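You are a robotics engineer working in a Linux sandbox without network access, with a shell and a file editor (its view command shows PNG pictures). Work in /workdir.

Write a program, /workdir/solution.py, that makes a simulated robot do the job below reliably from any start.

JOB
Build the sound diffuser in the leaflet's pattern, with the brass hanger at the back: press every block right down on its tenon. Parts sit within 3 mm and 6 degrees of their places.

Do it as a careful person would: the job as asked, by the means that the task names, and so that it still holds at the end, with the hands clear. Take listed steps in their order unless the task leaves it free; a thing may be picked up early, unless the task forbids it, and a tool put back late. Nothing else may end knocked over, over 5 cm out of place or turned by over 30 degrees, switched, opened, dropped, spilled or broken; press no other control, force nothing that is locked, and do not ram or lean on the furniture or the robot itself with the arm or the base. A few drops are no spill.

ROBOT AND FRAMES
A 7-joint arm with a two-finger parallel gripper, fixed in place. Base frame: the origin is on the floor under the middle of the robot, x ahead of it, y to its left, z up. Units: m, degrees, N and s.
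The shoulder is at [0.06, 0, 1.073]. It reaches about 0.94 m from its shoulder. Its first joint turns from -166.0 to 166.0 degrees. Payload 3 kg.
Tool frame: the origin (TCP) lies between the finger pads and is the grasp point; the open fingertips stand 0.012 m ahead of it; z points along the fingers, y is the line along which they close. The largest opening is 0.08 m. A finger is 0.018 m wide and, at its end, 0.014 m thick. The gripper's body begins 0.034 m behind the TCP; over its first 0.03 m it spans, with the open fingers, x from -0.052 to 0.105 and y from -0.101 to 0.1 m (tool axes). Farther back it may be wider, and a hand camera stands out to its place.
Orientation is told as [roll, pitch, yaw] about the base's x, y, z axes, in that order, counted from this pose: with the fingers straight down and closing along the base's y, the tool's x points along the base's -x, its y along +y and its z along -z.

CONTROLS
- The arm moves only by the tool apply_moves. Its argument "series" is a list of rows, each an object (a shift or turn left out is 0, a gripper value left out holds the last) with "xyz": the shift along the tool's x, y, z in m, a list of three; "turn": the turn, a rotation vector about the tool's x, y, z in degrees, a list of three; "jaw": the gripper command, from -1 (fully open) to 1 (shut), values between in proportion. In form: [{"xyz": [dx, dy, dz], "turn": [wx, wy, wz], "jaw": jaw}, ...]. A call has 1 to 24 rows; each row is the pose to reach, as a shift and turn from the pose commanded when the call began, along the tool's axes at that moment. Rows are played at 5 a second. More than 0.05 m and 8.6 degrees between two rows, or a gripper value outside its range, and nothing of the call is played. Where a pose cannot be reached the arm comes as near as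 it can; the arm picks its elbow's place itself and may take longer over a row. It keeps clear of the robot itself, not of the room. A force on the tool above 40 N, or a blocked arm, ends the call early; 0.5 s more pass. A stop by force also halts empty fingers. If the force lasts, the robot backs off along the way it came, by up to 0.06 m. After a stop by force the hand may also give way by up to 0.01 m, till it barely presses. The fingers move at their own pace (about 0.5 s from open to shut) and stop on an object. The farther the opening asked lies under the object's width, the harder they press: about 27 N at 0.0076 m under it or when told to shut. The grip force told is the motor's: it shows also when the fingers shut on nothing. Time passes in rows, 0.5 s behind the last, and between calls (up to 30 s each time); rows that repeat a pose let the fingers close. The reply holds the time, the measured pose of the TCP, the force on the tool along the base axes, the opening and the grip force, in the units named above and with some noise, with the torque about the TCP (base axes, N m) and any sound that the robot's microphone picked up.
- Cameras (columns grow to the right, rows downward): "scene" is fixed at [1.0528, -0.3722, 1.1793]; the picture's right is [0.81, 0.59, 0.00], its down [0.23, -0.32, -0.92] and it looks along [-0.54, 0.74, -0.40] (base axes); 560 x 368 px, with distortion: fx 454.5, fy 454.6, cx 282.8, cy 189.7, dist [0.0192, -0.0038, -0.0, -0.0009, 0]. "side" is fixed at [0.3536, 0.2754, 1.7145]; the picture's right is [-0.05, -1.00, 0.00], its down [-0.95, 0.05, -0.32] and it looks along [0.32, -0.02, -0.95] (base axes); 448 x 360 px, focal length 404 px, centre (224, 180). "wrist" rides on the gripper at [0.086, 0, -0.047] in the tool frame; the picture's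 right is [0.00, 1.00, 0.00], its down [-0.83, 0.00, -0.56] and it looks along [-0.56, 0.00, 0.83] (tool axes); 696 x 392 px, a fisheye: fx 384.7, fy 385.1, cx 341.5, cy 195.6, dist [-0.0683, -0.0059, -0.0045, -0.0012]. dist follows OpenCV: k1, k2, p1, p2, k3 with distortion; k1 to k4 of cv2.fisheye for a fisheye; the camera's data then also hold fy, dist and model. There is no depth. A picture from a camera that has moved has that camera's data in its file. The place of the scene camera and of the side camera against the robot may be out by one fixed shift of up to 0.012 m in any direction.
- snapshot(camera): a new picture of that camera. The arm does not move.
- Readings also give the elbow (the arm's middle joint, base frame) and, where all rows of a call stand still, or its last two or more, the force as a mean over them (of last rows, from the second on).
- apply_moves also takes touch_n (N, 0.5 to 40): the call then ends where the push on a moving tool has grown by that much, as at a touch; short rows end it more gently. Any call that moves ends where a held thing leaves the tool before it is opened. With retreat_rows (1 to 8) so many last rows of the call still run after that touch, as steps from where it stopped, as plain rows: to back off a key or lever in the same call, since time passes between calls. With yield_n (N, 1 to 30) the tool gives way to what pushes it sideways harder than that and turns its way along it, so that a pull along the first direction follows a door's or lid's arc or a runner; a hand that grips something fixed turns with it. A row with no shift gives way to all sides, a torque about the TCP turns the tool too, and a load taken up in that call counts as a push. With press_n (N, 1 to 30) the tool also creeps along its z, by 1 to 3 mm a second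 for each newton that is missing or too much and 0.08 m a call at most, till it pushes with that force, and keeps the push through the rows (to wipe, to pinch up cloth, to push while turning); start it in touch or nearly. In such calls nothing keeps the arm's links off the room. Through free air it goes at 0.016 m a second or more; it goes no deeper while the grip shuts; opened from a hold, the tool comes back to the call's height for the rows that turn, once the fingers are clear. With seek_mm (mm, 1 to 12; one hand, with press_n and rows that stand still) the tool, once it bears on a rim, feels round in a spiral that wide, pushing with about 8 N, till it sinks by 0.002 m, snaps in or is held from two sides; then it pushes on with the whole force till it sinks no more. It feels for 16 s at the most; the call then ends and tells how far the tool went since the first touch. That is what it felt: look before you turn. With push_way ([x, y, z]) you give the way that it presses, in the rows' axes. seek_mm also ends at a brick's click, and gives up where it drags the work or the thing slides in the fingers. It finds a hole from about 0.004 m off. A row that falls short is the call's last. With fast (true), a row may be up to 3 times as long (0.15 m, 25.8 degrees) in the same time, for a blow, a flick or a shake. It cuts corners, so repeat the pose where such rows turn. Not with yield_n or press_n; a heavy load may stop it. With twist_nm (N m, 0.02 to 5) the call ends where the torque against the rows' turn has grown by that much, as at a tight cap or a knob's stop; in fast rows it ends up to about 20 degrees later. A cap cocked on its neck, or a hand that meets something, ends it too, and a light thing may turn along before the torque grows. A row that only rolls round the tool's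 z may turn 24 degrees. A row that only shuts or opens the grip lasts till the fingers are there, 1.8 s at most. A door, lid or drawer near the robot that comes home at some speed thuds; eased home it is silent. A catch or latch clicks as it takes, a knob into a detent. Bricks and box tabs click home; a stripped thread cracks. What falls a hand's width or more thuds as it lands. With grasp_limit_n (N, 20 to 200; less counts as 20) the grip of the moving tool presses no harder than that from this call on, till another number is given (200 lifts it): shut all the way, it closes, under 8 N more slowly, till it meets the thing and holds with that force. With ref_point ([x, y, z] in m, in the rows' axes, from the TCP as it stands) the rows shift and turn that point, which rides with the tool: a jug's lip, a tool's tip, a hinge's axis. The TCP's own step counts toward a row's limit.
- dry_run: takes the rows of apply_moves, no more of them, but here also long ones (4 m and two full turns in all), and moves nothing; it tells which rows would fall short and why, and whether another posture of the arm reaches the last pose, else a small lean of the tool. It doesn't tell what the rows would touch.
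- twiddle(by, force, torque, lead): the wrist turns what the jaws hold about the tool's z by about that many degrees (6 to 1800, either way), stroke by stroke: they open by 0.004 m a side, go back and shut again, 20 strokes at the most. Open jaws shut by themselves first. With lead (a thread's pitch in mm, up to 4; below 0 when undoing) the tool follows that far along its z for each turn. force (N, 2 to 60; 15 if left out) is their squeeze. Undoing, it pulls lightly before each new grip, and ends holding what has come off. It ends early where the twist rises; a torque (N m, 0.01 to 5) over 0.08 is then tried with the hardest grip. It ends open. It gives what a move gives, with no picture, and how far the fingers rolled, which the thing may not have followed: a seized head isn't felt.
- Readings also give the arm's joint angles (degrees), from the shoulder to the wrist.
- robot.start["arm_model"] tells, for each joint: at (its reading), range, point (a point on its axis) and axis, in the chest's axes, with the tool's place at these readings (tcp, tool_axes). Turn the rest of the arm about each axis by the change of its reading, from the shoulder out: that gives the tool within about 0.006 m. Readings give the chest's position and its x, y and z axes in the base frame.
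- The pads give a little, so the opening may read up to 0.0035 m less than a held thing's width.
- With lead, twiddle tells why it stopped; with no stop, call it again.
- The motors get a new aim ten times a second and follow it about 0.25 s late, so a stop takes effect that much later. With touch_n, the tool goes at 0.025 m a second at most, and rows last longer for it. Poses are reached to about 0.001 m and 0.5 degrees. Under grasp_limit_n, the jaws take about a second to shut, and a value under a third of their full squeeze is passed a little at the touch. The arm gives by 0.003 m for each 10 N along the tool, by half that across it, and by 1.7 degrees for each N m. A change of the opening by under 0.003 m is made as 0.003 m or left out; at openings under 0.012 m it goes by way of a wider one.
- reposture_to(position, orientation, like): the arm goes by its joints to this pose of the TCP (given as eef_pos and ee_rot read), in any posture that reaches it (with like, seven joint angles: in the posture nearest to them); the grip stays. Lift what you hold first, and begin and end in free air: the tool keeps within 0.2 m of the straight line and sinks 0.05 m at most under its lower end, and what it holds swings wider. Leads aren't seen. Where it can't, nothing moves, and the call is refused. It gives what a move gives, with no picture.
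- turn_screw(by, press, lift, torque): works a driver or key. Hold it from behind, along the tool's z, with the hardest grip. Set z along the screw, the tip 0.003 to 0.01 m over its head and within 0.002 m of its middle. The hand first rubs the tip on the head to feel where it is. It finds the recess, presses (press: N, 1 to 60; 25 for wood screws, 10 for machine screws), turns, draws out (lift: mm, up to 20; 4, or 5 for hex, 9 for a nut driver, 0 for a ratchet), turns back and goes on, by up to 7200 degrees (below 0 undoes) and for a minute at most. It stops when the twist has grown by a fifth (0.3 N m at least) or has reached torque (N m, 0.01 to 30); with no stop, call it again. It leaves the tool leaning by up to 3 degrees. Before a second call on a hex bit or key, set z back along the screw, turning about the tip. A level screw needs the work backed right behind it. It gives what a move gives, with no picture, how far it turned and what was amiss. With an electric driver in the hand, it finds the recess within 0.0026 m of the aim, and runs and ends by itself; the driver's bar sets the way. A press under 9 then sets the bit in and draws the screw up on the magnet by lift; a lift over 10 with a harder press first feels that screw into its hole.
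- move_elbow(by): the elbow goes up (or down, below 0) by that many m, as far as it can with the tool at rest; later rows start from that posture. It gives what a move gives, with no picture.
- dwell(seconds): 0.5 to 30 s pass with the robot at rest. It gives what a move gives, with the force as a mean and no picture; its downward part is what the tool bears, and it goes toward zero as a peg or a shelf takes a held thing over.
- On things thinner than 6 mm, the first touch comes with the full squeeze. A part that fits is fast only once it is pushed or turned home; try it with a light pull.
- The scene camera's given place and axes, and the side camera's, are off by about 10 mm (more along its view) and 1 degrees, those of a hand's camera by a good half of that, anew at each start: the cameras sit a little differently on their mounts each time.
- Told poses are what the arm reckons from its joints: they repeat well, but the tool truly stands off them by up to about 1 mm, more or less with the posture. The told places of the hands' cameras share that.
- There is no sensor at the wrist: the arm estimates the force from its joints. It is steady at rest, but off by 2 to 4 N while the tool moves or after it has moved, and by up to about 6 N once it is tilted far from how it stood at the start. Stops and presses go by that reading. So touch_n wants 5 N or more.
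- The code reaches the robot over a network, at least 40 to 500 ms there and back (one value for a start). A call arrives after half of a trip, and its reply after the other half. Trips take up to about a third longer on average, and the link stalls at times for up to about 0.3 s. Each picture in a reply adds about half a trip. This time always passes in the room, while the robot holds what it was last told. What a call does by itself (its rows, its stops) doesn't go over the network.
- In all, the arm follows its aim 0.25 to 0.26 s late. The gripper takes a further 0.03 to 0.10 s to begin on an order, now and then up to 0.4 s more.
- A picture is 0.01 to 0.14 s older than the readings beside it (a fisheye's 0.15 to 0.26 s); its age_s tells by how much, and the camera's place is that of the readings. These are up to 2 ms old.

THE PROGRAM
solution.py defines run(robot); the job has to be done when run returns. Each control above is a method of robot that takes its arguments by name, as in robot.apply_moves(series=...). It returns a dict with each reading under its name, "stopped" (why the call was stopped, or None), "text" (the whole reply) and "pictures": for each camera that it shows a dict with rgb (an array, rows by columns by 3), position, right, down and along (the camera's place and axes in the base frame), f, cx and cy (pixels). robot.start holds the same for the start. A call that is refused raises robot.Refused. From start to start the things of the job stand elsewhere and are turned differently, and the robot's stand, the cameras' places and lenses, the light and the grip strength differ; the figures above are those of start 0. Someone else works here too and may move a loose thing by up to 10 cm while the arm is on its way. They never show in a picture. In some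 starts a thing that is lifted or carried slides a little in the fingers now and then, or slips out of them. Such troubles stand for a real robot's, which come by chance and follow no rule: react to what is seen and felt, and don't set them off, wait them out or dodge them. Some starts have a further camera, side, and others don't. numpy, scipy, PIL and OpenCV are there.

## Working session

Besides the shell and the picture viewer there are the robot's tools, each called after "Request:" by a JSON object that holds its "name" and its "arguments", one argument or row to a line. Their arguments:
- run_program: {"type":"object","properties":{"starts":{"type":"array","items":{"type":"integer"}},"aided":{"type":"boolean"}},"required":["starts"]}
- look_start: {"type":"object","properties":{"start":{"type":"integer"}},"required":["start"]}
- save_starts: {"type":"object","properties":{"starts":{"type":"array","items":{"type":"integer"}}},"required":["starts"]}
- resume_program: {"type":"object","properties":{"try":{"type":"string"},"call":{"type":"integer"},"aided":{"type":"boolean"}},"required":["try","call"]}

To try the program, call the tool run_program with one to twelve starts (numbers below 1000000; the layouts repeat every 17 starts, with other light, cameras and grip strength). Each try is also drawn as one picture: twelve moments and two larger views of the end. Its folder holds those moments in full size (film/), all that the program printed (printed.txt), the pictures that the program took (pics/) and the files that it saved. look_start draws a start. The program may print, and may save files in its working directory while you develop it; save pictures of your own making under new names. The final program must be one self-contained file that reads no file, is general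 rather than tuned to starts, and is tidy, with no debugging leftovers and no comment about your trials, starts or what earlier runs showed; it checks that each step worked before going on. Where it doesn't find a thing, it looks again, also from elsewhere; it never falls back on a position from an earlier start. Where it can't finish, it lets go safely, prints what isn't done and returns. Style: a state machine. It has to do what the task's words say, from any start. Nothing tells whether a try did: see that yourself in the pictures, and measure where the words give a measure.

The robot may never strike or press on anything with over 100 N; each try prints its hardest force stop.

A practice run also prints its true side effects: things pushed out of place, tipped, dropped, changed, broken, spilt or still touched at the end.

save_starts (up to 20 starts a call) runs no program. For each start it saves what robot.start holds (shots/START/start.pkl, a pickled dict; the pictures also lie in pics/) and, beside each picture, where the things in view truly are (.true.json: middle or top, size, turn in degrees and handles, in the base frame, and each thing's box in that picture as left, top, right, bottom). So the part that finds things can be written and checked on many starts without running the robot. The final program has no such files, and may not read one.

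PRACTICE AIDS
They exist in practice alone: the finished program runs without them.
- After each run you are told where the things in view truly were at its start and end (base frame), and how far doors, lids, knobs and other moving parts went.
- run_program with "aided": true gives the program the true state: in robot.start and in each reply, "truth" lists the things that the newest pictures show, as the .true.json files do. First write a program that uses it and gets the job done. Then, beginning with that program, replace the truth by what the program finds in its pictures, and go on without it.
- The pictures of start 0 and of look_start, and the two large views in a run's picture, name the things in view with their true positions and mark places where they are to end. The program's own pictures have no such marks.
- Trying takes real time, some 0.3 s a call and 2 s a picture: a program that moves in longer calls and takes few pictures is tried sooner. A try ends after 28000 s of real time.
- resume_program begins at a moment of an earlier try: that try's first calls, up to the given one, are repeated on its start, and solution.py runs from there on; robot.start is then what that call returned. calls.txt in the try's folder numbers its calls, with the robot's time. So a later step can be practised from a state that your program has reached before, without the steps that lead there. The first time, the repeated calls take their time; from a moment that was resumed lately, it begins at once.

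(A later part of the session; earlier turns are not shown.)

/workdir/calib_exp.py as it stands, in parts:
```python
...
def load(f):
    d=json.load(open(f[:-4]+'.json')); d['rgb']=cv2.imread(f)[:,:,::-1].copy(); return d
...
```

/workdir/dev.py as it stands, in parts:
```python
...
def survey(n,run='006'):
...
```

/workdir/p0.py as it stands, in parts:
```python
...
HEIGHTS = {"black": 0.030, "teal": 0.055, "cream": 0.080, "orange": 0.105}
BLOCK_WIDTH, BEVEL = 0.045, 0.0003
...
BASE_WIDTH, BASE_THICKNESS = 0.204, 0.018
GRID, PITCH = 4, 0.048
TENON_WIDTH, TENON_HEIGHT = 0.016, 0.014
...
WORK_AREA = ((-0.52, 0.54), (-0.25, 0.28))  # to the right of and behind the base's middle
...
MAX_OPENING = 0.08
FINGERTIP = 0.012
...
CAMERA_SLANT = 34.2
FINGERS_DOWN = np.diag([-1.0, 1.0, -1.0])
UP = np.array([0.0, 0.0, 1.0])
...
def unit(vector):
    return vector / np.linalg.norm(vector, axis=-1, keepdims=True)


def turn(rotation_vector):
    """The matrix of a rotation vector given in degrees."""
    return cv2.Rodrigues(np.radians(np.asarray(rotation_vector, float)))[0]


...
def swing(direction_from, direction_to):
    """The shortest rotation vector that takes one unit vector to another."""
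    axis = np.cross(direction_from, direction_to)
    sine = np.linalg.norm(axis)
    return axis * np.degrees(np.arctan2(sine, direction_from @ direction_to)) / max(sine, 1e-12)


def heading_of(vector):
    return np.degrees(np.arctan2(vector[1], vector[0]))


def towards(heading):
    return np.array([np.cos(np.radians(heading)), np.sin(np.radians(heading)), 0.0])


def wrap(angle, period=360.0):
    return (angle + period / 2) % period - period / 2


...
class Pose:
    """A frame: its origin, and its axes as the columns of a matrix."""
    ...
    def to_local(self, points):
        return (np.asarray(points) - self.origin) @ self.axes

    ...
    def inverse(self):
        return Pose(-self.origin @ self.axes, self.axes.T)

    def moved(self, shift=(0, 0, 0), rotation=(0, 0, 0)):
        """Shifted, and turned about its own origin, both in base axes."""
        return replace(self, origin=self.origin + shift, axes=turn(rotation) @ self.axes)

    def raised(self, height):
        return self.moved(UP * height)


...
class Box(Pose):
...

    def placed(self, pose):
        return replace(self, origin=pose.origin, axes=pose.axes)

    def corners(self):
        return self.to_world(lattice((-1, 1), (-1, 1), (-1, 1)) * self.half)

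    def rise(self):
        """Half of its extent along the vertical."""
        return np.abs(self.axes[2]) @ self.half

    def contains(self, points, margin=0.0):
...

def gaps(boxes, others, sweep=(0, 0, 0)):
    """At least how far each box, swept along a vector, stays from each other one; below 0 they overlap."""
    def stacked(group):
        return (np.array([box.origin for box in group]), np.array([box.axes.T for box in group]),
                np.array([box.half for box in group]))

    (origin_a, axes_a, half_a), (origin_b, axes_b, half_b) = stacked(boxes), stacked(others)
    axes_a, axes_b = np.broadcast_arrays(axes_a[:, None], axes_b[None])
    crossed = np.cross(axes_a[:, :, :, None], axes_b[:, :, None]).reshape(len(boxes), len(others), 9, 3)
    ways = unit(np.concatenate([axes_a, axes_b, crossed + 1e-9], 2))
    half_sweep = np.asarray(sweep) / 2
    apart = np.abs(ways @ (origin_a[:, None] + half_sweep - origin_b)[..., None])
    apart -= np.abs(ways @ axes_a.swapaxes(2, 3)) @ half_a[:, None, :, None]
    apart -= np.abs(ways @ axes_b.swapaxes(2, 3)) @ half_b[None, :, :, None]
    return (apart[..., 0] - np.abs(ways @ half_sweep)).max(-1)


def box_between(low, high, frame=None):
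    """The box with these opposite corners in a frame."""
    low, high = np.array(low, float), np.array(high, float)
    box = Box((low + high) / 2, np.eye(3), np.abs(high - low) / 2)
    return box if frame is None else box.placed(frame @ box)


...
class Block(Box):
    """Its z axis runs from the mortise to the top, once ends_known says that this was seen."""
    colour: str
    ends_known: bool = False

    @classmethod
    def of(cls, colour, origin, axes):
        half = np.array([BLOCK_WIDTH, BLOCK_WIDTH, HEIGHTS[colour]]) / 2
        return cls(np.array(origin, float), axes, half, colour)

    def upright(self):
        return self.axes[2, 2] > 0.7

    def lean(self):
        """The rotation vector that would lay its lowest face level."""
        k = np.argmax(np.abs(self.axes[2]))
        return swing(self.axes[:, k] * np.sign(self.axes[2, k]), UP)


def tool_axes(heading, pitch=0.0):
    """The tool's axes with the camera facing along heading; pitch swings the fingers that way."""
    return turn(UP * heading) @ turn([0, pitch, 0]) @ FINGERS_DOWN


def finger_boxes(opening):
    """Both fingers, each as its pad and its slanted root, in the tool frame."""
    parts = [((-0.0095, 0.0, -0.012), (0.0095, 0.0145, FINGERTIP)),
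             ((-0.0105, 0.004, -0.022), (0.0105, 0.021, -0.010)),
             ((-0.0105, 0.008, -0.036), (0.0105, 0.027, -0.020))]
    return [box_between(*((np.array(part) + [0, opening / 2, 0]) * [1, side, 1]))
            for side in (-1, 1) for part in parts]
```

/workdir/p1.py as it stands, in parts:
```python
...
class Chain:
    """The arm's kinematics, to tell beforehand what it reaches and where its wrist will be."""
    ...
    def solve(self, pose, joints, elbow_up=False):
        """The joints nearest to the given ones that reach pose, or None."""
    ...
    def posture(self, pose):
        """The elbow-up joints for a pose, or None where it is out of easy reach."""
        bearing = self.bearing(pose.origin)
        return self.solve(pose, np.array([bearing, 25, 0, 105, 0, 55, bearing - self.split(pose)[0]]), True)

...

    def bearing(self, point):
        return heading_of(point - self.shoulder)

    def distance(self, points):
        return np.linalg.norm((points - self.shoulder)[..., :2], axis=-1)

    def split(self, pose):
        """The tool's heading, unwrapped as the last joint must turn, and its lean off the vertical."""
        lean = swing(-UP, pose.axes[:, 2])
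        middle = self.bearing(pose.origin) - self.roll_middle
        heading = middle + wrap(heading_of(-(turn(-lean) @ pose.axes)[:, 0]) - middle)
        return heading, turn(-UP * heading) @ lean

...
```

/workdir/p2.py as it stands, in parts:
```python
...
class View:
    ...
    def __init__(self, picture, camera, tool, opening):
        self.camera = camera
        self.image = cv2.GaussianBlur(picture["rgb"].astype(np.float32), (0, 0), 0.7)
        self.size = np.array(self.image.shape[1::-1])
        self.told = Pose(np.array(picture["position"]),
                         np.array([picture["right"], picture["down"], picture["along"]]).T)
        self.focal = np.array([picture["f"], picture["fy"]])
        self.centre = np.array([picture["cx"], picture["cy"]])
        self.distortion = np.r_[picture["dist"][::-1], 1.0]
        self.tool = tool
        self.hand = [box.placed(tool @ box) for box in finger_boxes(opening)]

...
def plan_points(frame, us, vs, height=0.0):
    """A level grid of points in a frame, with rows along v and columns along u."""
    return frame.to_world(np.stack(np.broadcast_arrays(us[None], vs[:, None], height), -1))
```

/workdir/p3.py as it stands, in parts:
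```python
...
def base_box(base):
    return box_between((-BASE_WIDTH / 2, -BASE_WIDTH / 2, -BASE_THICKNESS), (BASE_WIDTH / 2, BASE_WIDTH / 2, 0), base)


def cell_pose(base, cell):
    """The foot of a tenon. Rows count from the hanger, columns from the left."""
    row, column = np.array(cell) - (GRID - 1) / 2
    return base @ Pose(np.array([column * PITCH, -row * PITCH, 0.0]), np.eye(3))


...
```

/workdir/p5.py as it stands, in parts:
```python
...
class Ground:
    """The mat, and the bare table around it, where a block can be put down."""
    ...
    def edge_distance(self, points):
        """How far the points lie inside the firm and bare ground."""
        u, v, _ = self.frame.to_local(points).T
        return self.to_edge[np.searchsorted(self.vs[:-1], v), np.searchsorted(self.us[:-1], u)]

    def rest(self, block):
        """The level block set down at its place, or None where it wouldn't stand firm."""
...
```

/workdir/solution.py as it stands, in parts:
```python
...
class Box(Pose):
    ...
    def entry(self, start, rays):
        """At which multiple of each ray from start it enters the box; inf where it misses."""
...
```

```bash
cd /workdir && python3 - <<'E'
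s=open('/workdir/p0.py').read()
a=s.index("def gaps("); b=s.index("def box_between")
s=s[:a]+'''def gaps(boxes, others, sweep=(0, 0, 0)):
    """At least how far each box, swept along a vector, stays from each other one; below 0 they overlap."""
    def stacked(group):
        return (np.array([box.origin for box in group]), np.array([box.axes.T for box in group]),
                np.array([box.half for box in group]))

    (origin_a, axes_a, half_a), (origin_b, axes_b, half_b) = stacked(boxes), stacked(others)
    half_sweep = np.asarray(sweep) / 2
    offsets = origin_a[:, None] + half_sweep - origin_b
    span_a, span_b = (half_a[:, None] @ np.abs(axes_a)), (half_b[:, None] @ np.abs(axes_b))[:, 0]
    result = (np.abs(offsets) - span_a - span_b - np.abs(half_sweep)).max(-1)
    a, b = np.nonzero(result < 0.03)
    crossed = np.cross(axes_a[a, :, None], axes_b[b, None]).reshape(-1, 9, 3)
    ways = unit(np.concatenate([axes_a[a], axes_b[b], crossed + 1e-9], 1))
    apart = np.abs(ways @ offsets[a, b, :, None])
    apart -= np.abs(ways @ axes_a[a].swapaxes(1, 2)) @ half_a[a, :, None]
    apart -= np.abs(ways @ axes_b[b].swapaxes(1, 2)) @ half_b[b, :, None]
    result[a, b] = np.maximum(result[a, b], (apart[..., 0] - np.abs(ways @ half_sweep)).max(-1))
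    return result


'''+s[b:]
s=s.replace('''    def placed(self, pose):
        return replace(self, origin=pose.origin, axes=pose.axes)
''','''    def placed(self, pose):
        return replace(self, origin=pose.origin, axes=pose.axes)

    def carried_by(self, frame):
        """This box, given in a frame, in the world."""
        return self.placed(frame @ self)

    def grown(self, margin):
        return replace(self, half=self.half + margin)
''').replace("    return box if frame is None else box.placed(frame @ box)","    return box if frame is None else box.carried_by(frame)")
a=s.index("def finger_boxes")
s=s[:a]+'''def finger_boxes(tool, opening):
    """Both fingers, each as its pad and its slanted root."""
    return [box_between(*((np.array(part) + [0, opening / 2, 0]) * [1, side, 1]), tool)
            for side in (-1, 1) for part in FINGER_PARTS]


def body_boxes(tool):
    """The hand behind the fingers, with some room to spare."""
    return [box_between(*part, tool).grown(0.003) for part in HAND_PARTS]


def hand_boxes(tool, opening):
    return finger_boxes(tool, opening) + body_boxes(tool)
'''
s=s.replace('''FINGERS_DOWN =''','''FINGER_PARTS = [((-0.0095, 0.000, -0.012), (0.0095, 0.0145, FINGERTIP)),
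                ((-0.0105, 0.004, -0.022), (0.0105, 0.0210, -0.010)),
                ((-0.0105, 0.008, -0.036), (0.0105, 0.0270, -0.020))]
HAND_PARTS = [((-0.025, -0.101, -0.047), (0.025, 0.101, -0.034)),
              ((-0.034, -0.104, -0.105), (0.034, 0.104, -0.047)),
              ((-0.053, -0.017, -0.090), (-0.028, 0.017, -0.043)),
              ((0.072, -0.016, -0.085), (0.113, 0.016, -0.048)),
              ((0.030, -0.007, -0.105), (0.085, 0.007, -0.065)),
              ((-0.046, -0.104, -0.145), (0.046, 0.104, -0.100)),
              ((-0.050, -0.050, -0.260), (0.050, 0.050, -0.145))]
FINGERS_DOWN =''')
s=s.replace('''    def upright(self):''','''    def move_to(self, pose):
        self.origin, self.axes = pose.origin, pose.axes

    def upright(self):''')
open('/workdir/p0.py','w').write(s)
s=open('/workdir/p2.py').read()
s=s.replace("[box.placed(tool @ box) for box in finger_boxes(opening)]","finger_boxes(tool, opening)")
open('/workdir/p2.py','w').write(s)
s=open('/workdir/p1.py').read()
s=s.replace('''    def bearing(self, point):''','''    def forearm(self, joints):
        """A box round the forearm and the wrist."""
        _, points, axes = self.forward(joints)
        along = axes[4] * np.sign(axes[4] @ (points[5] - points[3]))
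        frame = Pose(points[5], np.array([along, axes[5], np.cross(along, axes[5])]).T)
        return box_between((-0.3, -0.1, -0.06), (0.06, 0.1, 0.06), frame)

    def bearing(self, point):''')
open('/workdir/p1.py','w').write(s)
E
cat > p6.py <<'E'


# ---------------------------------------------------------------------------------------------
# Planning
# ---------------------------------------------------------------------------------------------

class Purpose(Enum):
    MOUNT = auto()    # onto a tenon
    PREPARE = auto()  # to where, or into the pose in which, it can be taken on from
    PARK = auto()     # out of the hand's way


@dataclass(eq=False)
class Move:
    """One trip of a block in the hand."""
    block: Block
    tool: Pose              # where the tool grips it
    width: float            # between the pads
    up: np.ndarray          # the direction in the tool frame that is to point up at the end
    purpose: Purpose
    cost: float
    keep_clear: tuple = ()  # boxes that the block must not be put into

    @property
    def opening(self):
        return self.width + 0.012

    def held(self):
        return self.block.carried_by(self.tool.inverse())


def moves_of(block):
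    """All ways to take up a resting block, as moves that only carry it, and as those that get it on."""
    level = block.moved(rotation=block.lean())
    vertical = np.argmax(np.abs(level.axes[2]))
    carrying, useful = [], []
    for along, side, pitch in itertools.product({0, 1, 2} - {vertical}, (-1, 1), GRIP_PITCHES):
        across = 3 - along - vertical
        forward, reach, width = level.axes[:, along] * side, level.half[along], 2 * level.half[across]
        if width > 0.06:
            continue
        axes = tool_axes(heading_of(forward), pitch)

        def grip(offset, depth, up, purpose, cost):
            tool = Pose(level.origin + UP * (level.half[vertical] - depth) + forward * offset, axes)
            return Move(block, block @ level.inverse() @ tool, width, up @ axes, purpose, cost + 0.5 * (across == 2))

        for offset in (0, reach - 0.02, 0.02 - reach) if reach > 0.025 else (0,):
            carrying.append(grip(offset, 0.011, UP, Purpose.PREPARE, abs(pitch) / 100 + 8 * abs(offset)))
        if block.upright() and abs(pitch) < 15:
            useful.append(grip(0, 0.007, UP, Purpose.MOUNT, abs(pitch) / 40))
        leaning = -np.sign(pitch) * forward
        if abs(pitch) > 20 and leaning @ level.axes[:, 2] > level.axes[2, 2] + 0.5:
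            useful.append(grip(-np.sign(pitch) * (reach - 0.011), 0.011, leaning, Purpose.PREPARE,
                               abs(abs(pitch) - 45) / 60))
    return carrying, useful


class Bench:
    """What is known about the work, and the moves that this allows."""
    LEAST_GAP = 0.003
    RISE = UP * 0.15

    def __init__(self, chain, base):
        self.chain = chain
        self.base = base
        self.leaflet = box_between((-0.5, 0.22, -0.03), (0.5, 0.5, 0.28), base)
        self.stand = box_between(chain.shoulder - [0.2, 0.2, 1.0], chain.shoulder + [0.2, 0.2, 0])
        self.ground = None
        self.pattern = {}
        self.mounted = []
        self.loose = []

    # What stands where

    def seated(self, cell, base=None):
        """The block of a cell where it belongs."""
        pose = cell_pose(base or self.base, cell).raised(HEIGHTS[self.pattern[cell]] / 2)
        return Block.of(self.pattern[cell], pose.origin, pose.axes)

    def assembly(self, base=None):
        return [base_box(base or self.base)] + [self.seated(cell, base) for cell in self.mounted]

    def tenons(self):
        half = TENON_WIDTH / 2
        return [box_between((-half, -half, 0), (half, half, TENON_HEIGHT), cell_pose(self.base, cell))
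                for cell in self.pattern if cell not in self.mounted]

    def fixtures(self):
        return [self.leaflet, self.stand] + self.assembly() + ([self.ground.mat, self.ground.table] if self.ground else [])

    def ceiling(self):
        """The space that a block might take up unbeknown."""
        (left, right), (front, back) = WORK_AREA
        return box_between((left, front, -0.05), (right, back, max(HEIGHTS.values()) - BASE_THICKNESS), self.base)

    def others(self, block):
        return [other for other in self.loose if other is not block]

    def due_cells(self):
        """The free cells of the leaflet's current step."""
        for colour in HEIGHTS:
            cells = [cell for cell in self.pattern if self.pattern[cell] == colour and cell not in self.mounted]
            if cells:
                return cells
        return []

    def lacking(self):
        """The colours of which not all blocks are accounted for."""
        colours = [block.colour for block in self.loose] + [self.pattern[cell] for cell in self.mounted]
        return [colour for colour in HEIGHTS if colours.count(colour) < GRID]

    # Where the hand can go

    def reaches(self, tool, obstacles):
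        joints = self.chain.posture(tool)
        return (joints is not None and self.chain.solve(tool.raised(0.1), joints, True) is not None
                and gaps([self.chain.forearm(joints)], obstacles, self.RISE).min() > 0.01)

    def obstruction(self, boxes, fixed, loose):
        """The loose blocks in the way of boxes that come straight down, and a cost; None if more is."""
        room = gaps(boxes, fixed + loose, self.RISE).min(0)
        if room[:len(fixed)].min() < self.LEAST_GAP:
            return None
        blockers = [block for block, gap in zip(loose, room[len(fixed):]) if gap < self.LEAST_GAP]
        return blockers, 1.1 * len(blockers) + 0.4 * max(0.0, 1 - room[room >= self.LEAST_GAP].min() / 0.008)

    def options(self, moves, others=None):
        """The moves that only loose blocks obstruct, as (cost, move, those blocks), the cheapest first."""
        fixed, found = self.fixtures() + self.tenons(), []
        for move in moves:
            loose = self.others(move.block) if others is None else others
            verdict = self.obstruction(hand_boxes(move.tool, move.opening), fixed, loose)
            if verdict and gaps(body_boxes(move.tool), [move.block]).min() > 0:
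                found.append((move.cost + verdict[1] + 0.5 * move.block.setbacks, move, verdict[0]))
        return sorted(found, key=lambda entry: entry[0])

    def mountings(self, held, heading):
        """The ways to mount a block held thus, as (cost, cell, seated block, blocks in the way)."""
        fixed, found = self.fixtures(), []
        for cell, quarter in itertools.product(self.due_cells(), (0, 90, 180, 270)):
            seated = self.seated(cell).moved(rotation=UP * quarter)
            tool = seated @ held.inverse()
            verdict = self.obstruction(hand_boxes(tool, BLOCK_WIDTH + 0.006), fixed, self.loose)
            if verdict and self.reaches(tool, fixed):
                blockers = verdict[0] + [block for block in self.loose if block not in verdict[0]
                                         and gaps([seated], [block], self.RISE)[0, 0] < self.LEAST_GAP]
                own_heading = self.chain.split(tool)[0]
                turning = abs(own_heading - heading) + abs(own_heading - self.chain.bearing(tool.origin))
                found.append((verdict[1] + 2 * len(blockers) + turning / 600, cell, seated, blockers))
        return sorted(found, key=lambda entry: entry[0])

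    def spots(self, block, others):
        """Places to put a block down, the roomiest first."""
        points = plan_points(self.base, *(np.arange(low, high, 0.01) for low, high in WORK_AREA)).reshape(-1, 3)
        radius, edge = self.chain.distance(points), self.ground.edge_distance(points)
        room = np.abs(self.base.to_local(points))[:, :2].max(1) - 1.5 * PITCH
        for other in others:
            local = other.to_local(np.c_[points[:, :2], np.full(len(points), other.origin[2])])
            room = np.minimum(room, np.linalg.norm(np.maximum(np.abs(local) - other.half, 0), axis=1) + BLOCK_WIDTH / 2)
        off_rim = np.abs((np.abs(self.ground.mat.to_local(points)) - self.ground.mat.half)[:, :2].max(1))
        merit = (np.minimum(room, 0.15) + 0.5 * np.minimum(edge, 0.06) - 0.6 * np.maximum(np.abs(radius - 0.58) - 0.12, 0)
                 - 0.04 * np.linalg.norm(points - block.origin, axis=1))
        merit[(edge < 0.036) | (off_rim < 0.027) | (room < 0.06) | (np.abs(radius - 0.58) > 0.2)] = -np.inf
        while merit.max() > -np.inf:
            best = points[merit.argmax()]
            merit[np.linalg.norm(points - best, axis=1) < 0.025] = -np.inf
            yield best

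    def can_get_on(self, block, others):
        """Whether the next step with a block could be taken at once."""
        return any(not blockers and self.reaches(move.tool, self.fixtures() + others)
                   for _, move, blockers in self.options(moves_of(block)[1], others))

    def resting_place(self, move, held):
        """The block where a move can put it down, or None."""
        others = self.others(move.block)
        solid = self.fixtures() + self.tenons() + others
        standing = [self.leaflet] + self.assembly() + others + list(move.keep_clear)
        turned = held.carried_by(move.tool).moved(rotation=swing(move.tool.axes @ move.up, UP))
        level = turned.moved(rotation=turned.lean())
        square = heading_of(self.base.axes[:, 0]) - heading_of(level.axes[:, np.argmin(np.abs(level.axes[2]))])
        turns = sorted(wrap(square + np.arange(0, 360, 30)), key=abs)
        spots = list(itertools.islice(self.spots(move.block, others), 60))
        for margin, spot, angle in itertools.chain(itertools.product([0.008], spots[:15], turns),
                                                   itertools.product([0.004], spots, turns)):
            block = self.ground.rest(level.moved(spot - level.origin, UP * angle))
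            if block is None or gaps([block], standing, self.RISE).min() < 0.015:
                continue
            tool = block @ held.inverse()
            if (gaps(body_boxes(tool), solid, self.RISE).min() > margin
                    and gaps(finger_boxes(tool, move.opening), solid, self.RISE).min() > 0.002
                    and self.reaches(tool, solid)
                    and (move.purpose is Purpose.PARK or self.can_get_on(block, others))):
                return block
        return None

    # What to do next

    def next_move(self, heading):
        """A move that brings the leaflet's current step on, or None."""
        due = self.seated(self.due_cells()[0])
        held = next(move for move in moves_of(due)[1] if move.cost == 0).held()
        for _, _, seated, blockers in self.mountings(held, heading):
            if not blockers:
                break
            move = self.clear_away(blockers, (seated, *hand_boxes(seated @ held.inverse(), MAX_OPENING)), 1)
            if move:
                return move
        moves = []
        for block in self.loose:
            if block.colour == due.colour:
                carrying, useful = moves_of(block)
                extra = 0 if block.upright() else 1
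                moves += [replace(move, cost=move.cost + extra + 1) for move in carrying]
                if block.ends_known or block.upright():
                    moves += [replace(move, cost=move.cost + extra) for move in useful]
        return self.first_possible(moves, heading, 2)

    def clear_away(self, blockers, keep_clear, depth):
        moves = [replace(move, purpose=Purpose.PARK, keep_clear=keep_clear)
                 for block in blockers for move in moves_of(block)[0]]
        return self.first_possible(moves, 0, depth)

    def first_possible(self, moves, heading, depth):
        """The cheapest of the moves that can be made, or else a move that clears the way for one."""
        def cost(option):
            return option[0] + abs(self.chain.split(option[1].tool)[0] - heading) / 2000

        reachable = ((move, blockers) for _, move, blockers in sorted(self.options(moves), key=cost)
                     if self.reaches(move.tool, self.fixtures() + [block for block in self.others(move.block)
                                                                   if block not in blockers]))
        for move, blockers in itertools.islice(reachable, 4 + 6 * depth):
            if blockers:
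                way = move.keep_clear + tuple(hand_boxes(move.tool, move.opening))
                move = depth and self.clear_away(blockers, way, depth - 1)
            elif move.purpose is Purpose.MOUNT:
                move = any(set(way[3]) <= {move.block} for way in self.mountings(move.held(), heading)) and move
            else:
                move = self.resting_place(move, move.held()) and move
            if move:
                return move
        return None
E
python3 - <<'E'
s=open('/workdir/p0.py').read()
s=s.replace("    ends_known: bool = False\n","    ends_known: bool = False\n    setbacks: int = 0\n")
s=s.replace("FINGERS_DOWN = ","GRIP_PITCHES = (0, -12, 12, -25, 25, -35, 35, -45, 45, -55, 55)\nFINGERS_DOWN = ",1)
open('/workdir/p0.py','w').write(s)
E
cat >> dev.py <<'E'
def bench_of(n):
    st,cam,views,base=survey(n); F=found(n); B=Bench(Chain(st),base)
    o,a,h,B.pattern=pickle.load(open(f'/tmp/leaf{n}.pkl','rb')); B.leaflet=Box(o,a,h); B.loose=F
    B.ground=Ground(views,base,F+[base_box(base)]); return B
def uv(B,p): return '(%d,%d)'%tuple(B.base.to_local(p)[:2]*1000)
E
cat > t_plan.py <<'E'
exec(open('/workdir/dev.py').read())
for a in sys.argv[1:]:
    n=int(a.rstrip('f')); B=bench_of(n); t0=time.time(); L=[]; heading=45; worst=0
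    for b in B.loose:
        b.ends_known=True
        if a.endswith('f') and not b.upright(): b.axes=b.axes@turn([180,0,0])
    while B.due_cells() and len(L)<50:
        t1=time.time(); m=B.next_move(heading); worst=max(worst,time.time()-t1)
        if not m: L.append('STUCK'); break
        held=m.held(); b=m.block; pitch=B.chain.split(m.tool)[1][1]
        tag=b.colour[0]+('' if b.upright() else '_')+(('%+d'%round(pitch)) if abs(pitch)>3 else '')
        if m.purpose is Purpose.MOUNT:
            B.loose.remove(b); w=B.mountings(held,B.chain.split(m.tool)[0])[0]; B.mounted.append(w[1]); heading=B.chain.split(w[2]@held.inverse())[0]; L.append(tag.upper())
        else:
            p=B.resting_place(m,held); L.append(m.purpose.name[:2].lower()+':'+tag+uv(B,b.origin)+'>'+('' if p.upright() else '_')+uv(B,p.origin)); b.move_to(p); heading=B.chain.split(p@held.inverse())[0]
    print(a,len(L),'%.0fs worst %.0fs'%(time.time()-t0,worst),' '.join(L),flush=True)
E
export OMP_NUM_THREADS=1 OPENBLAS_NUM_THREADS=1; (python3 t_plan.py 0 1 2 3 4 > /tmp/a.txt 2>&1 &  python3 t_plan.py 5 6 7 8 > /tmp/b.txt 2>&1; wait); cat /tmp/a.txt /tmp/b.txt
```

```text
0 8 3s worst 1s pa:o(243,-79)>(-449,-170) B pa:o(166,-79)>(230,-169) pa:t(243,0)>(-459,-9) B pr:b+26(322,0)>(220,-49) B+12 STUCK
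1 35 21s worst 3s B-13 pa:o(166,-79)>(420,-159) pa:t(165,79)>(-460,-49) B pa:o(243,-80)>(260,-159) pa:t(243,0)>(180,-59) B-12 B-12 T T pa:o(-322,0)>(-460,-29) pa:o_+12(-249,72)>_(200,-39) T pr:t_+12(-315,-108)>_(-329,100) pr:t_(-329,100)>_(-329,100) pr:t_(-329,100)>_(-329,100) pr:t_(-329,100)>_(-329,100) pr:t_(-329,100)>_(-329,100) pr:t_(-329,100)>_(-329,100) pr:t_(-329,100)>_(-329,100) pr:t_(-329,100)>_(-329,100) pr:t_(-329,100)>_(-329,100) pr:t_(-329,100)>_(-329,100) pr:t_(-329,100)>_(-329,100) pr:t_(-329,100)>_(-329,100) pr:t_(-329,100)>_(-329,100) pr:t_(-329,100)>_(-329,100) pr:t_(-329,100)>_(-329,100) pr:t_(-329,100)>_(-329,100) pr:t_(-329,100)>_(-329,100) pr:t_(-329,100)>_(-329,100) pr:t_(-329,100)>_(-329,100) pr:t_(-329,100)>_(-329,100) pr:t_(-329,100)>_(-299,100) STUCK
2 32 30s worst 6s B-12 pa:t+25(244,0)>(380,-159) B B pa:t(166,80)>(-459,-99) pa:o(166,-79)>(180,-169) B T T pr:t_+25(-166,65)>_(380,-159) pr:t_(380,-159)>_(380,-159) pr:t_(380,-159)>_(380,-159) pr:t_(380,-159)>_(380,-159) pr:t_(380,-159)>_(380,-159) pr:t_(380,-159)>_(380,-159) pr:t_(380,-159)>_(380,-159) pr:t_(380,-159)>_(380,-159) pr:t_(380,-159)>_(380,-159) pr:t_(380,-159)>_(380,-159) pr:t_(380,-159)>_(380,-159) pr:t_(380,-159)>_(380,-159) pr:t_(380,-159)>_(380,-159) pr:t_(380,-159)>_(380,-159) pr:t_(380,-159)>_(380,-159) pr:t_(380,-159)>_(380,-159) pr:t_(380,-159)>_(380,-159) pr:t_(380,-159)>_(380,-159) pr:t_(380,-159)>_(380,-159) pr:t_(380,-159)>_(380,-159) pr:t_(380,-159)>_(380,-159) pr:t_(380,-159)>_(380,-159) STUCK
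3 36 27s worst 4s pa:o(243,-79)>(-460,-160) B pa:o(166,-79)>(230,-160) pa:t(243,0)>(-400,150) B pr:b+25(316,17)>(220,-39) B pa:t(165,80)>(160,-89) pr:b-25(243,80)>(270,-9) B T T pa:o(-243,79)>(-319,160) T pr:t_+12(-313,-116)>_(220,-9) pr:t_(220,-9)>_(220,-9) pr:t_(220,-9)>_(220,-9) pr:t_(220,-9)>_(220,-9) pr:t_(220,-9)>_(220,-9) pr:t_(220,-9)>_(220,-9) pr:t_(220,-9)>_(220,-9) pr:t_(220,-9)>_(220,-9) pr:t_(220,-9)>_(220,-9) pr:t_(220,-9)>_(220,-9) pr:t_(220,-9)>_(220,-9) pr:t_(220,-9)>_(220,-9) pr:t_(220,-9)>_(220,-9) pr:t_(220,-9)>_(220,-9) pr:t_(220,-9)>_(220,-9) pr:t_(220,-9)>_(220,-9) pr:t_(220,-9)>_(220,-9) pr:t_(220,-9)>_(220,-9) pr:t_(220,-9)>_(220,-9) pr:t_(220,-9)>_(220,-9) pr:t_(220,-9)>_(220,-9) STUCK
4 32 92s worst 68s B B-11 pa:o(244,-79)>(400,-69) pa:t(244,0)>(250,-189) B pa:o(166,-79)>(320,70) B-12 T T pa:c(-165,0)>(230,-69) pr:t_+25(-146,124)>_(-409,130) pr:t_(-409,130)>_(-409,130) pr:t_(-409,130)>_(-409,130) pr:t_(-409,130)>_(-409,130) pr:t_(-409,130)>_(-409,130) pr:t_(-409,130)>_(-409,130) pr:t_(-409,130)>_(-409,130) pr:t_(-409,130)>_(-409,130) pr:t_(-409,130)>_(-409,130) pr:t_(-409,130)>_(-409,130) pr:t_(-409,130)>_(-409,130) pr:t_(-409,130)>_(-409,130) pr:t_(-409,130)>_(-409,130) pr:t_(-409,130)>_(-409,130) pr:t_(-409,130)>_(-409,130) pr:t_(-409,130)>_(-409,130) pr:t_(-409,130)>_(-409,130) pr:t_(-409,130)>_(-409,130) pr:t_(-409,130)>_(-409,130) pr:t_(-409,130)>_(-409,130) pr:t_(-409,130)>_(-409,130) STUCK
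5 30 71s worst 46s B-12 B+12 pa:o(166,-79)>(-459,-169) B pa:o(244,-79)>(240,-169) B+12 pa:o(-322,0)>(-459,-29) T pr:t_(228,-1)>_(220,-19) pr:t_(220,-19)>_(220,-19) pr:t_(220,-19)>_(220,-19) pr:t_(220,-19)>_(220,-19) pr:t_(220,-19)>_(220,-19) pr:t_(220,-19)>_(220,-19) pr:t_(220,-19)>_(220,-19) pr:t_(220,-19)>_(220,-19) pr:t_(220,-19)>_(220,-19) pr:t_(220,-19)>_(220,-19) pr:t_(220,-19)>_(220,-19) pr:t_(220,-19)>_(220,-19) pr:t_(220,-19)>_(220,-19) pr:t_(220,-19)>_(220,-19) pr:t_(220,-19)>_(220,-19) pr:t_(220,-19)>_(220,-19) pr:t_(220,-19)>_(220,-19) pr:t_(220,-19)>_(220,-19) pr:t_(220,-19)>_(220,-19) pr:t_(220,-19)>_(220,-19) pr:t_(220,-19)>_(220,-19) STUCK
6 33 98s worst 74s B B B-12 pa:o(166,-79)>(-459,80) B pa:o(243,-79)>(240,-159) T pa:o(-244,79)>(-309,160) T pa:o(-322,0)>(-459,-139) T pr:t_(146,98)>_(230,0) pr:t_(230,0)>_(230,0) pr:t_(230,0)>_(230,0) pr:t_(230,0)>_(230,0) pr:t_(230,0)>_(230,0) pr:t_(230,0)>_(230,0) pr:t_(230,0)>_(230,0) pr:t_(230,0)>_(230,0) pr:t_(230,0)>_(230,0) pr:t_(230,0)>_(230,0) pr:t_(230,0)>_(230,0) pr:t_(230,0)>_(230,0) pr:t_(230,0)>_(230,0) pr:t_(230,0)>_(230,0) pr:t_(230,0)>_(230,0) pr:t_(230,0)>_(230,0) pr:t_(230,0)>_(230,0) pr:t_(230,0)>_(230,0) pr:t_(230,0)>_(230,0) pr:t_(230,0)>_(230,0) pr:t_(230,0)>_(230,0) STUCK
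7 33 118s worst 92s B B B-11 pa:o(166,-80)>(400,-109) B T pa:o(244,-80)>(240,-159) T pa:o(-244,79)>(-459,-49) T pr:t_-6(159,160)>_(230,40) pr:t_(230,40)>_(230,40) pr:t_(230,40)>_(230,40) pr:t_(230,40)>_(230,40) pr:t_(230,40)>_(230,40) pr:t_(230,40)>_(230,40) pr:t_(230,40)>_(230,40) pr:t_(230,40)>_(230,40) pr:t_(230,40)>_(230,40) pr:t_(230,40)>_(230,40) pr:t_(230,40)>_(230,40) pr:t_(230,40)>_(230,40) pr:t_(230,40)>_(230,40) pr:t_(230,40)>_(230,40) pr:t_(230,40)>_(230,40) pr:t_(230,40)>_(230,40) pr:t_(230,40)>_(230,40) pr:t_(230,40)>_(230,40) pr:t_(230,40)>_(230,40) pr:t_(230,40)>_(230,40) pr:t_(230,40)>_(230,40) pr:t_(230,40)>_(230,40) STUCK
8 32 93s worst 66s B B-12 pa:t+25(244,0)>(400,-59) B pa:o(166,-79)>(320,80) B T T pr:t_(-325,-113)>_(-369,180) pr:t_(-369,180)>_(-369,180) pr:t_(-369,180)>_(-369,180) pr:t_(-369,180)>_(-369,180) pr:t_(-369,180)>_(-369,180) pr:t_(-369,180)>_(-369,180) pr:t_(-369,180)>_(-369,180) pr:t_(-369,180)>_(-369,180) pr:t_(-369,180)>_(-369,180) pr:t_(-369,180)>_(-369,180) pr:t_(-369,180)>_(-369,180) pr:t_(-369,180)>_(-369,180) pr:t_(-369,180)>_(-369,180) pr:t_(-369,180)>_(-369,180) pr:t_(-369,180)>_(-369,180) pr:t_(-369,180)>_(-369,180) pr:t_(-369,180)>_(-369,180) pr:t_(-369,180)>_(-369,180) pr:t_(-369,180)>_(-369,180) pr:t_(-369,180)>_(-369,180) pr:t_(-369,180)>_(-369,180) pr:t_(-369,180)>_(-369,180) pr:t_+4(-369,180)>_(200,40) STUCK
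```

```bash
cd /workdir && cat > t_dbg.py <<'E'
exec(open('/workdir/dev.py').read())
B=bench_of(7); ch=B.chain
print('reach map: rows radius, cols lean direction rel. to outward (fingers point that way); camera down / up')
for tilt in (25,35,45,55,65):
  print('tilt',tilt)
  for r in (.42,.5,.6,.7,.78,.84,.88):
    s=''
    for cam in (1,-1):
        for d in range(-180,180,30):
            p=ch.shoulder+towards(20)*r; p[2]=.79
            t=Pose(p,tool_axes(20+d+(0 if cam>0 else 180),cam*tilt)); j=ch.posture(t)
            s+='.' if j is None else ('^' if ch.solve(t.raised(.1),j,True) is None else ('f' if gaps([ch.forearm(j)],[B.ground.table]).min()<.01 else 'O'))
        s+=' '
    print(r,s)
E
python3 t_dbg.py | pr -3 -t -w 130
```

```text
reach map: rows radius, cols lean directio 0.78 ..OO.....OOO .OOO.....OOO	      0.6 ..OOOO.OOOOO .OOOOO.O....
tilt 25					   0.84 ...........O .O.........O	      0.7 ..OO.....OOO .OOO........
0.42 ..OOOOOOOOO. ..OOOOOO....		   0.88 O........... O...........	      0.78 ..O.......OO .OO.........
0.5 ..OOOOOOOOO. ..OOOOOO....		   tilt 45				      0.84 ..O.......OO .OO.......OO
0.6 ..OOOOOOOOO. ..OOOOOO..O.		   0.42 ..OOOOOOOOOO .OOOOOOO....	      0.88 ...........O .O.........O
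0.7 ..OOOOOOOOOO .OOOOOO^..OO		   0.5 ..OOOOOOOOOO .OOOOOOO....	      tilt 65
0.78 O.OO.....OOO OOOO.....OOO		   0.6 ..OOOOOOOOOO .OOOOOOO....	      0.42 ..OOOOOOOOOO .OOOOOOO....
0.84 O..........O OO.........O		   0.7 ..OO.....OOO .OOO........	      0.5 ..OOOOOOOOOO .OOOOOOO....
0.88 ............ ............		   0.78 ..O.......OO .OO.......OO	      0.6 ..OOO...OOOO .OOOO.......
tilt 35					   0.84 ..O.......OO .OO.......OO	      0.7 ..OO.....OOO .OOO........
0.42 ..OOOOOOOOOO .OOOOOOO....		   0.88 ...........O .O.........O	      0.78 ..O.......OO .OO.........
0.5 ..OOOOOOOOOO .OOOOOOO....		   tilt 55				      0.84 ..O.......OO .OO.........
0.6 ..OOOOOOOOOO .OOOOOOO....		   0.42 ..OOOOOOOOOO .OOOOOOO....	      0.88 ...........O .O..........
0.7 ..OOO...OOOO .OOOO.....OO		   0.5 ..OOOOOOOOOO .OOOOOOO....
```

```bash
cd /workdir && python3 - <<'E'
s=open('/workdir/p6.py').read()
s=s.replace("leaning = -np.sign(pitch) * forward","leaning = np.sign(pitch) * forward").replace("grip(-np.sign(pitch) * (reach","grip(np.sign(pitch) * (reach")
open('/workdir/p6.py','w').write(s)
s=open('/workdir/p0.py').read()
s=s.replace("pitch swings the fingers that way.","pitch leans the hand that way.")
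open('/workdir/p0.py','w').write(s)
s=open('/workdir/t_plan.py').read()
s=s.replace("len(L)<50","len(L)<45 and not (len(L)>3 and L[-1]==L[-2] and ':' in L[-1])")
open('/workdir/t_plan.py','w').write(s)
E
export OMP_NUM_THREADS=1 OPENBLAS_NUM_THREADS=1; (python3 t_plan.py 0 1 2 3 4 > /tmp/a.txt 2>&1 &  python3 t_plan.py 5 6 7 8 > /tmp/b.txt 2>&1; wait); cat /tmp/a.txt /tmp/b.txt; python3 -c "
import pickle;print(pickle.load(open('shots/0/start.pkl','rb'))['arm_model']['range'])"
```

```text
0 8 3s worst 0s pa:o(243,-79)>(-449,-170) B pa:o(166,-79)>(230,-169) pa:t(243,0)>(-459,-9) B pr:b+26(322,0)>(220,-49) B+12 STUCK
1 27 7s worst 0s B-13 pa:o(166,-79)>(420,-159) pa:t(165,79)>(-460,-49) B pa:o(243,-80)>(260,-159) pa:t(243,0)>(180,-59) B-12 B-12 T T pa:o(-322,0)>(-460,-29) pa:o_+12(-249,72)>_(200,-39) T pa:c(-244,-79)>(170,-159) pr:t_-25(-315,-108)>(-329,-99) T C C C pr:c_+35(-234,-9)>(-269,-49) C O O O pr:o_(200,-39)>_(230,-59) pr:o_+25(230,-59)>(230,-59) O
2 28 7s worst 1s B-12 pa:t+25(244,0)>(380,-159) B B pa:t(166,80)>(-459,-99) pa:o(166,-79)>(180,-169) B T T pr:t_-25(-166,65)>(380,-159) T pr:t_+12(-316,-110)>_(380,-159) pr:t_-25(380,-159)>(380,-159) T C C C pr:c_(-231,-13)>_(-219,-99) pr:c_+35(-219,-99)>(-259,-59) C O O pr:o_(-330,13)>_(-319,-59) pr:o_+35(-319,-59)>(-319,-59) O pr:o_(-255,106)>_(-259,80) pr:o_+25(-259,80)>(-259,80) O
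3 26 8s worst 1s pa:o(243,-79)>(-460,-160) B pa:o(166,-79)>(230,-160) pa:t(243,0)>(-400,150) B pr:b+25(316,17)>(220,-39) B pa:t(165,80)>(160,-89) pr:b-25(243,80)>(270,-9) B T T pa:o(-243,79)>(-319,160) T pr:t_+12(-313,-116)>_(220,-9) pr:t_-25(220,-9)>(-450,110) T C C C C O O O pr:o_+45(-333,-2)>(-309,0) O
4 16 6s worst 1s B B-11 pa:o(244,-79)>(400,-69) pa:t(244,0)>(250,-189) B pa:o(166,-79)>(320,70) B-12 T T pa:o(-321,0)>(-399,130) pr:t_+54(-316,-105)>(-439,-69) T pa:c(-165,0)>(-439,-69) pr:t_+25(-146,124)>_(230,-69) pr:t_(230,-69)>_(230,-69) pr:t_(230,-69)>_(230,-69)
5 16 5s worst 1s B-12 B+12 pa:o(166,-79)>(-459,-169) B pa:o(244,-79)>(240,-169) B+12 pa:o(-322,0)>(-459,-29) T pr:t_(228,-1)>_(220,-19) pr:t_-25(220,-19)>(250,-19) T pa:o(-244,79)>(220,-19) pr:t_(-156,105)>_(-309,-169) pr:t_+55(-309,-169)>(-369,-169) T STUCK
6 23 6s worst 1s B B B-12 pa:o(166,-79)>(-459,80) B pa:o(243,-79)>(240,-159) T pa:o(-244,79)>(-309,160) T pa:o(-322,0)>(-459,-139) T pr:t_(146,98)>_(230,0) pr:t_-35(230,0)>(260,-9) T C C C pr:c_-25(-246,-9)>(-249,-9) C O O O O
7 13 4s worst 1s B B B-11 pa:o(166,-80)>(400,-109) B T pa:o(244,-80)>(240,-159) T pa:o(-244,79)>(-459,-49) T pr:t_-6(159,160)>_(230,40) pr:t_(230,40)>_(230,40) pr:t_(230,40)>_(230,40)
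8 23 6s worst 1s B B-12 pa:t+25(244,0)>(400,-59) B pa:o(166,-79)>(320,80) B T T pr:t_(-325,-113)>_(-369,180) pr:t_-25(-369,180)>(-399,180) T pa:o(-244,79)>(-389,180) pr:t_+55(-149,109)>(400,-59) T-12 C C C+12 C-12 O O O pr:o_+45(-330,20)>(-319,20) O
[[-164.0, 164.0], [-99.0, 99.0], [-164.0, 164.0], [6.0, 174.0], [-164.0, 164.0], [-33.0, 179.0], [-209.0, 119.0]]
```

```bash
cd /workdir && cat > t_dbg.py <<'E'
exec(open('/workdir/dev.py').read())
def play(n,k):
    B=bench_of(n); heading=45
    for b in B.loose: b.ends_known=True
    for _ in range(k):
        m=B.next_move(heading); held=m.held(); b=m.block
        if m.purpose is Purpose.MOUNT:
            B.loose.remove(b); w=B.mountings(held,B.chain.split(m.tool)[0])[0]; B.mounted.append(w[1]); heading=B.chain.split(w[2]@held.inverse())[0]
        else:
            p=B.resting_place(m,held); b.move_to(p); heading=B.chain.split(p@held.inverse())[0]
    return B
for n,k in ((0,7),(5,15),(7,11)):
    B=play(n,k); col=B.pattern[B.due_cells()[0]]
    print(n,[b.colour[0]+('' if b.upright() else '_')+uv(B,b.origin) for b in B.loose])
    for b in B.loose:
        if b.colour==col:
            c,u=moves_of(b)
            for name,ms in (('useful',u),('carry',c)):
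                s=[]
                for cost,m,bl in B.options(ms)[:14]:
                    j=B.chain.posture(m.tool); h,l=B.chain.split(m.tool)
                    r=B.reaches(m.tool,B.fixtures())
                    s.append('%.1f:h%d p%d bl%d %s'%(cost,h,l[1],len(bl),'noIK' if j is None else ('wrist' if not r else ('ok' if m.purpose is Purpose.MOUNT or B.resting_place(m,m.held()) else 'noplace'))))
                print('  ',name,len(ms),'r=%.2f'%B.chain.distance(b.origin),' | '.join(s))
E
python3 t_dbg.py
```

```text
0 ['o(230,-169)', 'c(-166,-80)', 'c(-166,0)', 't(165,79)', 'c(-244,-80)', 'o(-449,-170)', 'c(-244,0)', 't(-166,79)', 'o(-244,79)', 'o(-322,0)', 'b(243,80)', 't(-459,-9)', 't(-322,-80)']
   useful 12 r=0.85 0.0:h-41 p0 bl0 noIK | 0.0:h138 p0 bl0 noIK | 0.3:h138 p-12 bl0 noIK | 0.3:h-41 p12 bl0 noIK | 1.1:h228 p0 bl1 noIK | 1.1:h48 p0 bl1 noIK | 1.4:h138 p11 bl1 noIK | 1.4:h-41 p-11 bl1 noIK | 1.4:h228 p-11 bl1 noIK | 1.4:h228 p12 bl1 noIK | 1.4:h48 p-12 bl1 noIK | 1.4:h48 p11 bl1 noIK
   carry 44 r=0.85 0.1:h-41 p0 bl0 noIK | 0.2:h138 p0 bl0 noIK | 0.3:h138 p-12 bl0 noIK | 0.3:h-41 p12 bl0 noIK | 0.5:h138 p-25 bl0 noIK | 0.5:h-41 p25 bl0 noIK | 0.6:h-41 p35 bl0 noIK | 0.7:h-41 p45 bl0 noIK | 1.1:h228 p0 bl1 noIK | 1.1:h48 p0 bl1 noIK | 1.3:h228 p-11 bl1 noIK | 1.3:h48 p11 bl1 noIK | 1.3:h228 p12 bl1 noIK | 1.3:h48 p-12 bl1 noIK
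5 ['o(-459,-169)', 'c(-166,-80)', 'c(-166,0)', 't_(153,134)', 'c(-243,-80)', 'o(240,-169)', 'c(-244,0)', 'o(220,-19)', 'o(-459,-29)']
   useful 8 r=0.84 
   carry 88 r=0.84 0.0:h59 p0 bl0 noIK | 0.1:h239 p0 bl0 noIK | 0.1:h59 p0 bl0 noIK | 0.1:h59 p0 bl0 noIK | 0.1:h239 p12 bl0 noIK | 0.1:h59 p11 bl0 noIK | 0.2:h239 p12 bl0 noIK | 0.2:h239 p12 bl0 noIK | 0.2:h59 p-12 bl0 noIK | 0.2:h59 p11 bl0 noIK | 0.2:h59 p11 bl0 noIK | 0.2:h59 p-12 bl0 noIK | 0.2:h59 p24 bl0 noIK | 0.3:h59 p24 bl0 noIK
7 ['o(400,-109)', 'c(-166,0)', 'c(-166,-80)', 'o(240,-159)', 't_(230,40)', 'c(-244,-80)', 'c(-244,0)', 'o(-459,-49)', 'o_(-319,41)']
   useful 8 r=0.70 0.2:h-104 p-34 bl0 noIK | 0.2:h75 p34 bl0 noplace | 0.4:h-104 p-24 bl0 noIK | 0.4:h75 p24 bl0 noplace
   carry 88 r=0.70 0.0:h-104 p0 bl0 noIK | 0.0:h75 p0 bl0 ok | 0.1:h-104 p0 bl0 noIK | 0.1:h-104 p0 bl0 noIK | 0.1:h75 p0 bl0 ok | 0.1:h75 p0 bl0 ok | 0.1:h-104 p-11 bl0 noIK | 0.1:h-104 p11 bl0 ok | 0.1:h75 p-11 bl0 ok | 0.1:h75 p11 bl0 ok | 0.2:h-104 p-11 bl0 noIK | 0.2:h-104 p-11 bl0 noIK | 0.2:h-104 p11 bl0 ok | 0.2:h-104 p11 bl0 ok
```

```bash
cd /workdir && python3 - <<'E'
s=open('/workdir/p6.py').read()
s=s.replace('''            useful.append(grip(np.sign(pitch) * (reach - 0.011), 0.011, leaning, Purpose.PREPARE,
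                               abs(abs(pitch) - 45) / 60))
''','''            move = grip(np.sign(pitch) * (reach - 0.011), 0.011, leaning, Purpose.PREPARE, abs(abs(pitch) - 45) / 60)
            hand = np.vstack([box.corners() for box in body_boxes(move.tool)])
            if (block.to_local(hand) @ (leaning @ level.axes)).min() > 0.005 - reach:
                useful.append(move)
''')
open('/workdir/p6.py','w').write(s)
s=open('/workdir/t_dbg.py').read()
s=s.replace("B.options(ms)[:14]:","B.options(ms):").replace("                    s.append(","                    if j is not None: s.append(").replace("((0,7),(5,15),(7,11))","((0,7),(5,15))").replace("' | '.join(s))","' | '.join(s[:12]),'IKonly',[(int(B.chain.split(m.tool)[0]),int(B.chain.split(m.tool)[1][1]),gaps(hand_boxes(m.tool,m.opening),B.fixtures()).min(0).argmin(),gaps(hand_boxes(m.tool,m.opening),B.fixtures()).min().round(3)) for m in ms if B.chain.posture(m.tool) is not None][:10])")
open('/workdir/t_dbg.py','w').write(s)
E
python3 t_dbg.py | sed 's/np.[a-z]*64//g'
```

```text
0 ['o(230,-169)', 'c(-166,-80)', 'c(-166,0)', 't(165,79)', 'c(-244,-80)', 'o(-449,-170)', 'c(-244,0)', 't(-166,79)', 'o(-244,79)', 'o(-322,0)', 'b(243,80)', 't(-459,-9)', 't(-322,-80)']
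   useful 12 r=0.85  IKonly []
   carry 44 r=0.85 1.5:h48 p-25 bl1 ok IKonly [(48, -25, (6), (0.004)), (48, -35, (6), (-0.012)), (48, -45, (6), (-0.032)), (48, -55, (7), (-0.043))]
5 ['o(-459,-169)', 'c(-166,-80)', 'c(-166,0)', 't_(153,134)', 'c(-243,-80)', 'o(240,-169)', 'c(-244,0)', 'o(220,-19)', 'o(-459,-29)']
   useful 5 r=0.84  IKonly []
   carry 88 r=0.84  IKonly [(-31, -35, (2), (-0.014)), (-31, -45, (2), (-0.021)), (-31, -55, (10), (-0.036)), (148, 35, (5), (0.001)), (148, 45, (9), (-0.009)), (148, 55, (9), (-0.024)), (59, -25, (5), (0.002)), (59, -25, (5), (0.002)), (59, -25, (9), (-0.003)), (59, -35, (9), (-0.008))]
```

```bash
cd /workdir && cat > t_dbg2.py <<'E'
s=open('/workdir/t_dbg.py').read(); exec(s[:s.index('for n,k in')])
B=play(0,7)
b=[b for b in B.loose if b.colour=='black'][0]
for cost,m,bl in B.options(moves_of(b)[0]):
    if B.chain.posture(m.tool) is not None:
        t=bl[0]; print(t.colour,uv(B,t.origin),B.chain.distance(t.origin))
        print([uv(B,s) for s in B.spots(t,B.others(t))])
        for cost,m2,bl2 in B.options(moves_of(t)[0]):
            if B.chain.posture(m2.tool) is not None: print(cost,B.chain.split(m2.tool),[uv(B,x.origin) for x in bl2],B.reaches(m2.tool,B.fixtures()))
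        print([(int(B.chain.split(m.tool)[0]),int(B.chain.split(m.tool)[1][1]),gaps(hand_boxes(m.tool,m.opening),B.fixtures()).min(0).argmin(),gaps(hand_boxes(m.tool,m.opening),B.fixtures()).min().round(3)) for m in moves_of(t)[0] if B.chain.posture(m.tool) is not None][:10])
E
python3 t_dbg2.py | sed 's/np.[a-z]*64//g'
```

```text
teal (165,79) 0.814395458529992
['(190,-49)', '(220,-49)', '(170,-69)', '(120,-179)', '(250,-49)', '(90,-179)', '(60,-179)', '(30,-179)', '(0,-179)', '(180,-19)', '(-29,-179)', '(200,-79)', '(-59,-179)', '(-89,-179)', '(160,-99)', '(160,-39)', '(280,-49)', '(230,-79)', '(-119,-179)', '(310,-59)', '(-199,-179)', '(330,-79)', '(-169,-179)', '(-229,-179)', '(320,-169)', '(-289,-179)', '(-259,-179)', '(210,-19)', '(260,-79)', '(-339,-179)', '(150,-169)', '(290,-79)', '(140,-59)', '(310,-99)', '(160,0)', '(-409,-89)', '(240,-19)', '(140,-19)', '(-439,-89)', '(160,30)', '(-399,-119)', '(290,-169)', '(-369,-169)', '(-399,-59)', '(190,10)', '(-339,100)', '(-319,70)', '(-459,-69)', '(140,50)', '(220,10)', '(-449,80)', '(-309,100)', '(-459,50)']
0.12 ((138.9826695131457), array([-0.228 , 12.1685,  0.    ])) [] True
0.12 ((-41.01733048685429), array([  0.228 , -12.1685,   0.    ])) [] True
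0.12 ((49.024181542049945), array([ -0.1698, -12.2263,   0.    ])) [] True
0.25 ((138.95626830667965), array([-0.2338, 25.1684,  0.    ])) [] True
0.25 ((49.04384617404537), array([ -0.1741, -25.2263,   0.    ])) [] True
0.35 ((49.05964039681814), array([ -0.1797, -35.2262,   0.    ])) [] True
[(138, 12, (4), (0.024)), (138, 25, (4), (0.009)), (138, 35, (4), (-0.001)), (138, 45, (4), (-0.009)), (138, 55, (4), (-0.019)), (-41, -12, (4), (0.016)), (-41, -25, (4), (-0.009)), (-41, -35, (4), (-0.026)), (-41, -45, (4), (-0.033)), (49, -12, (4), (0.02))]
```

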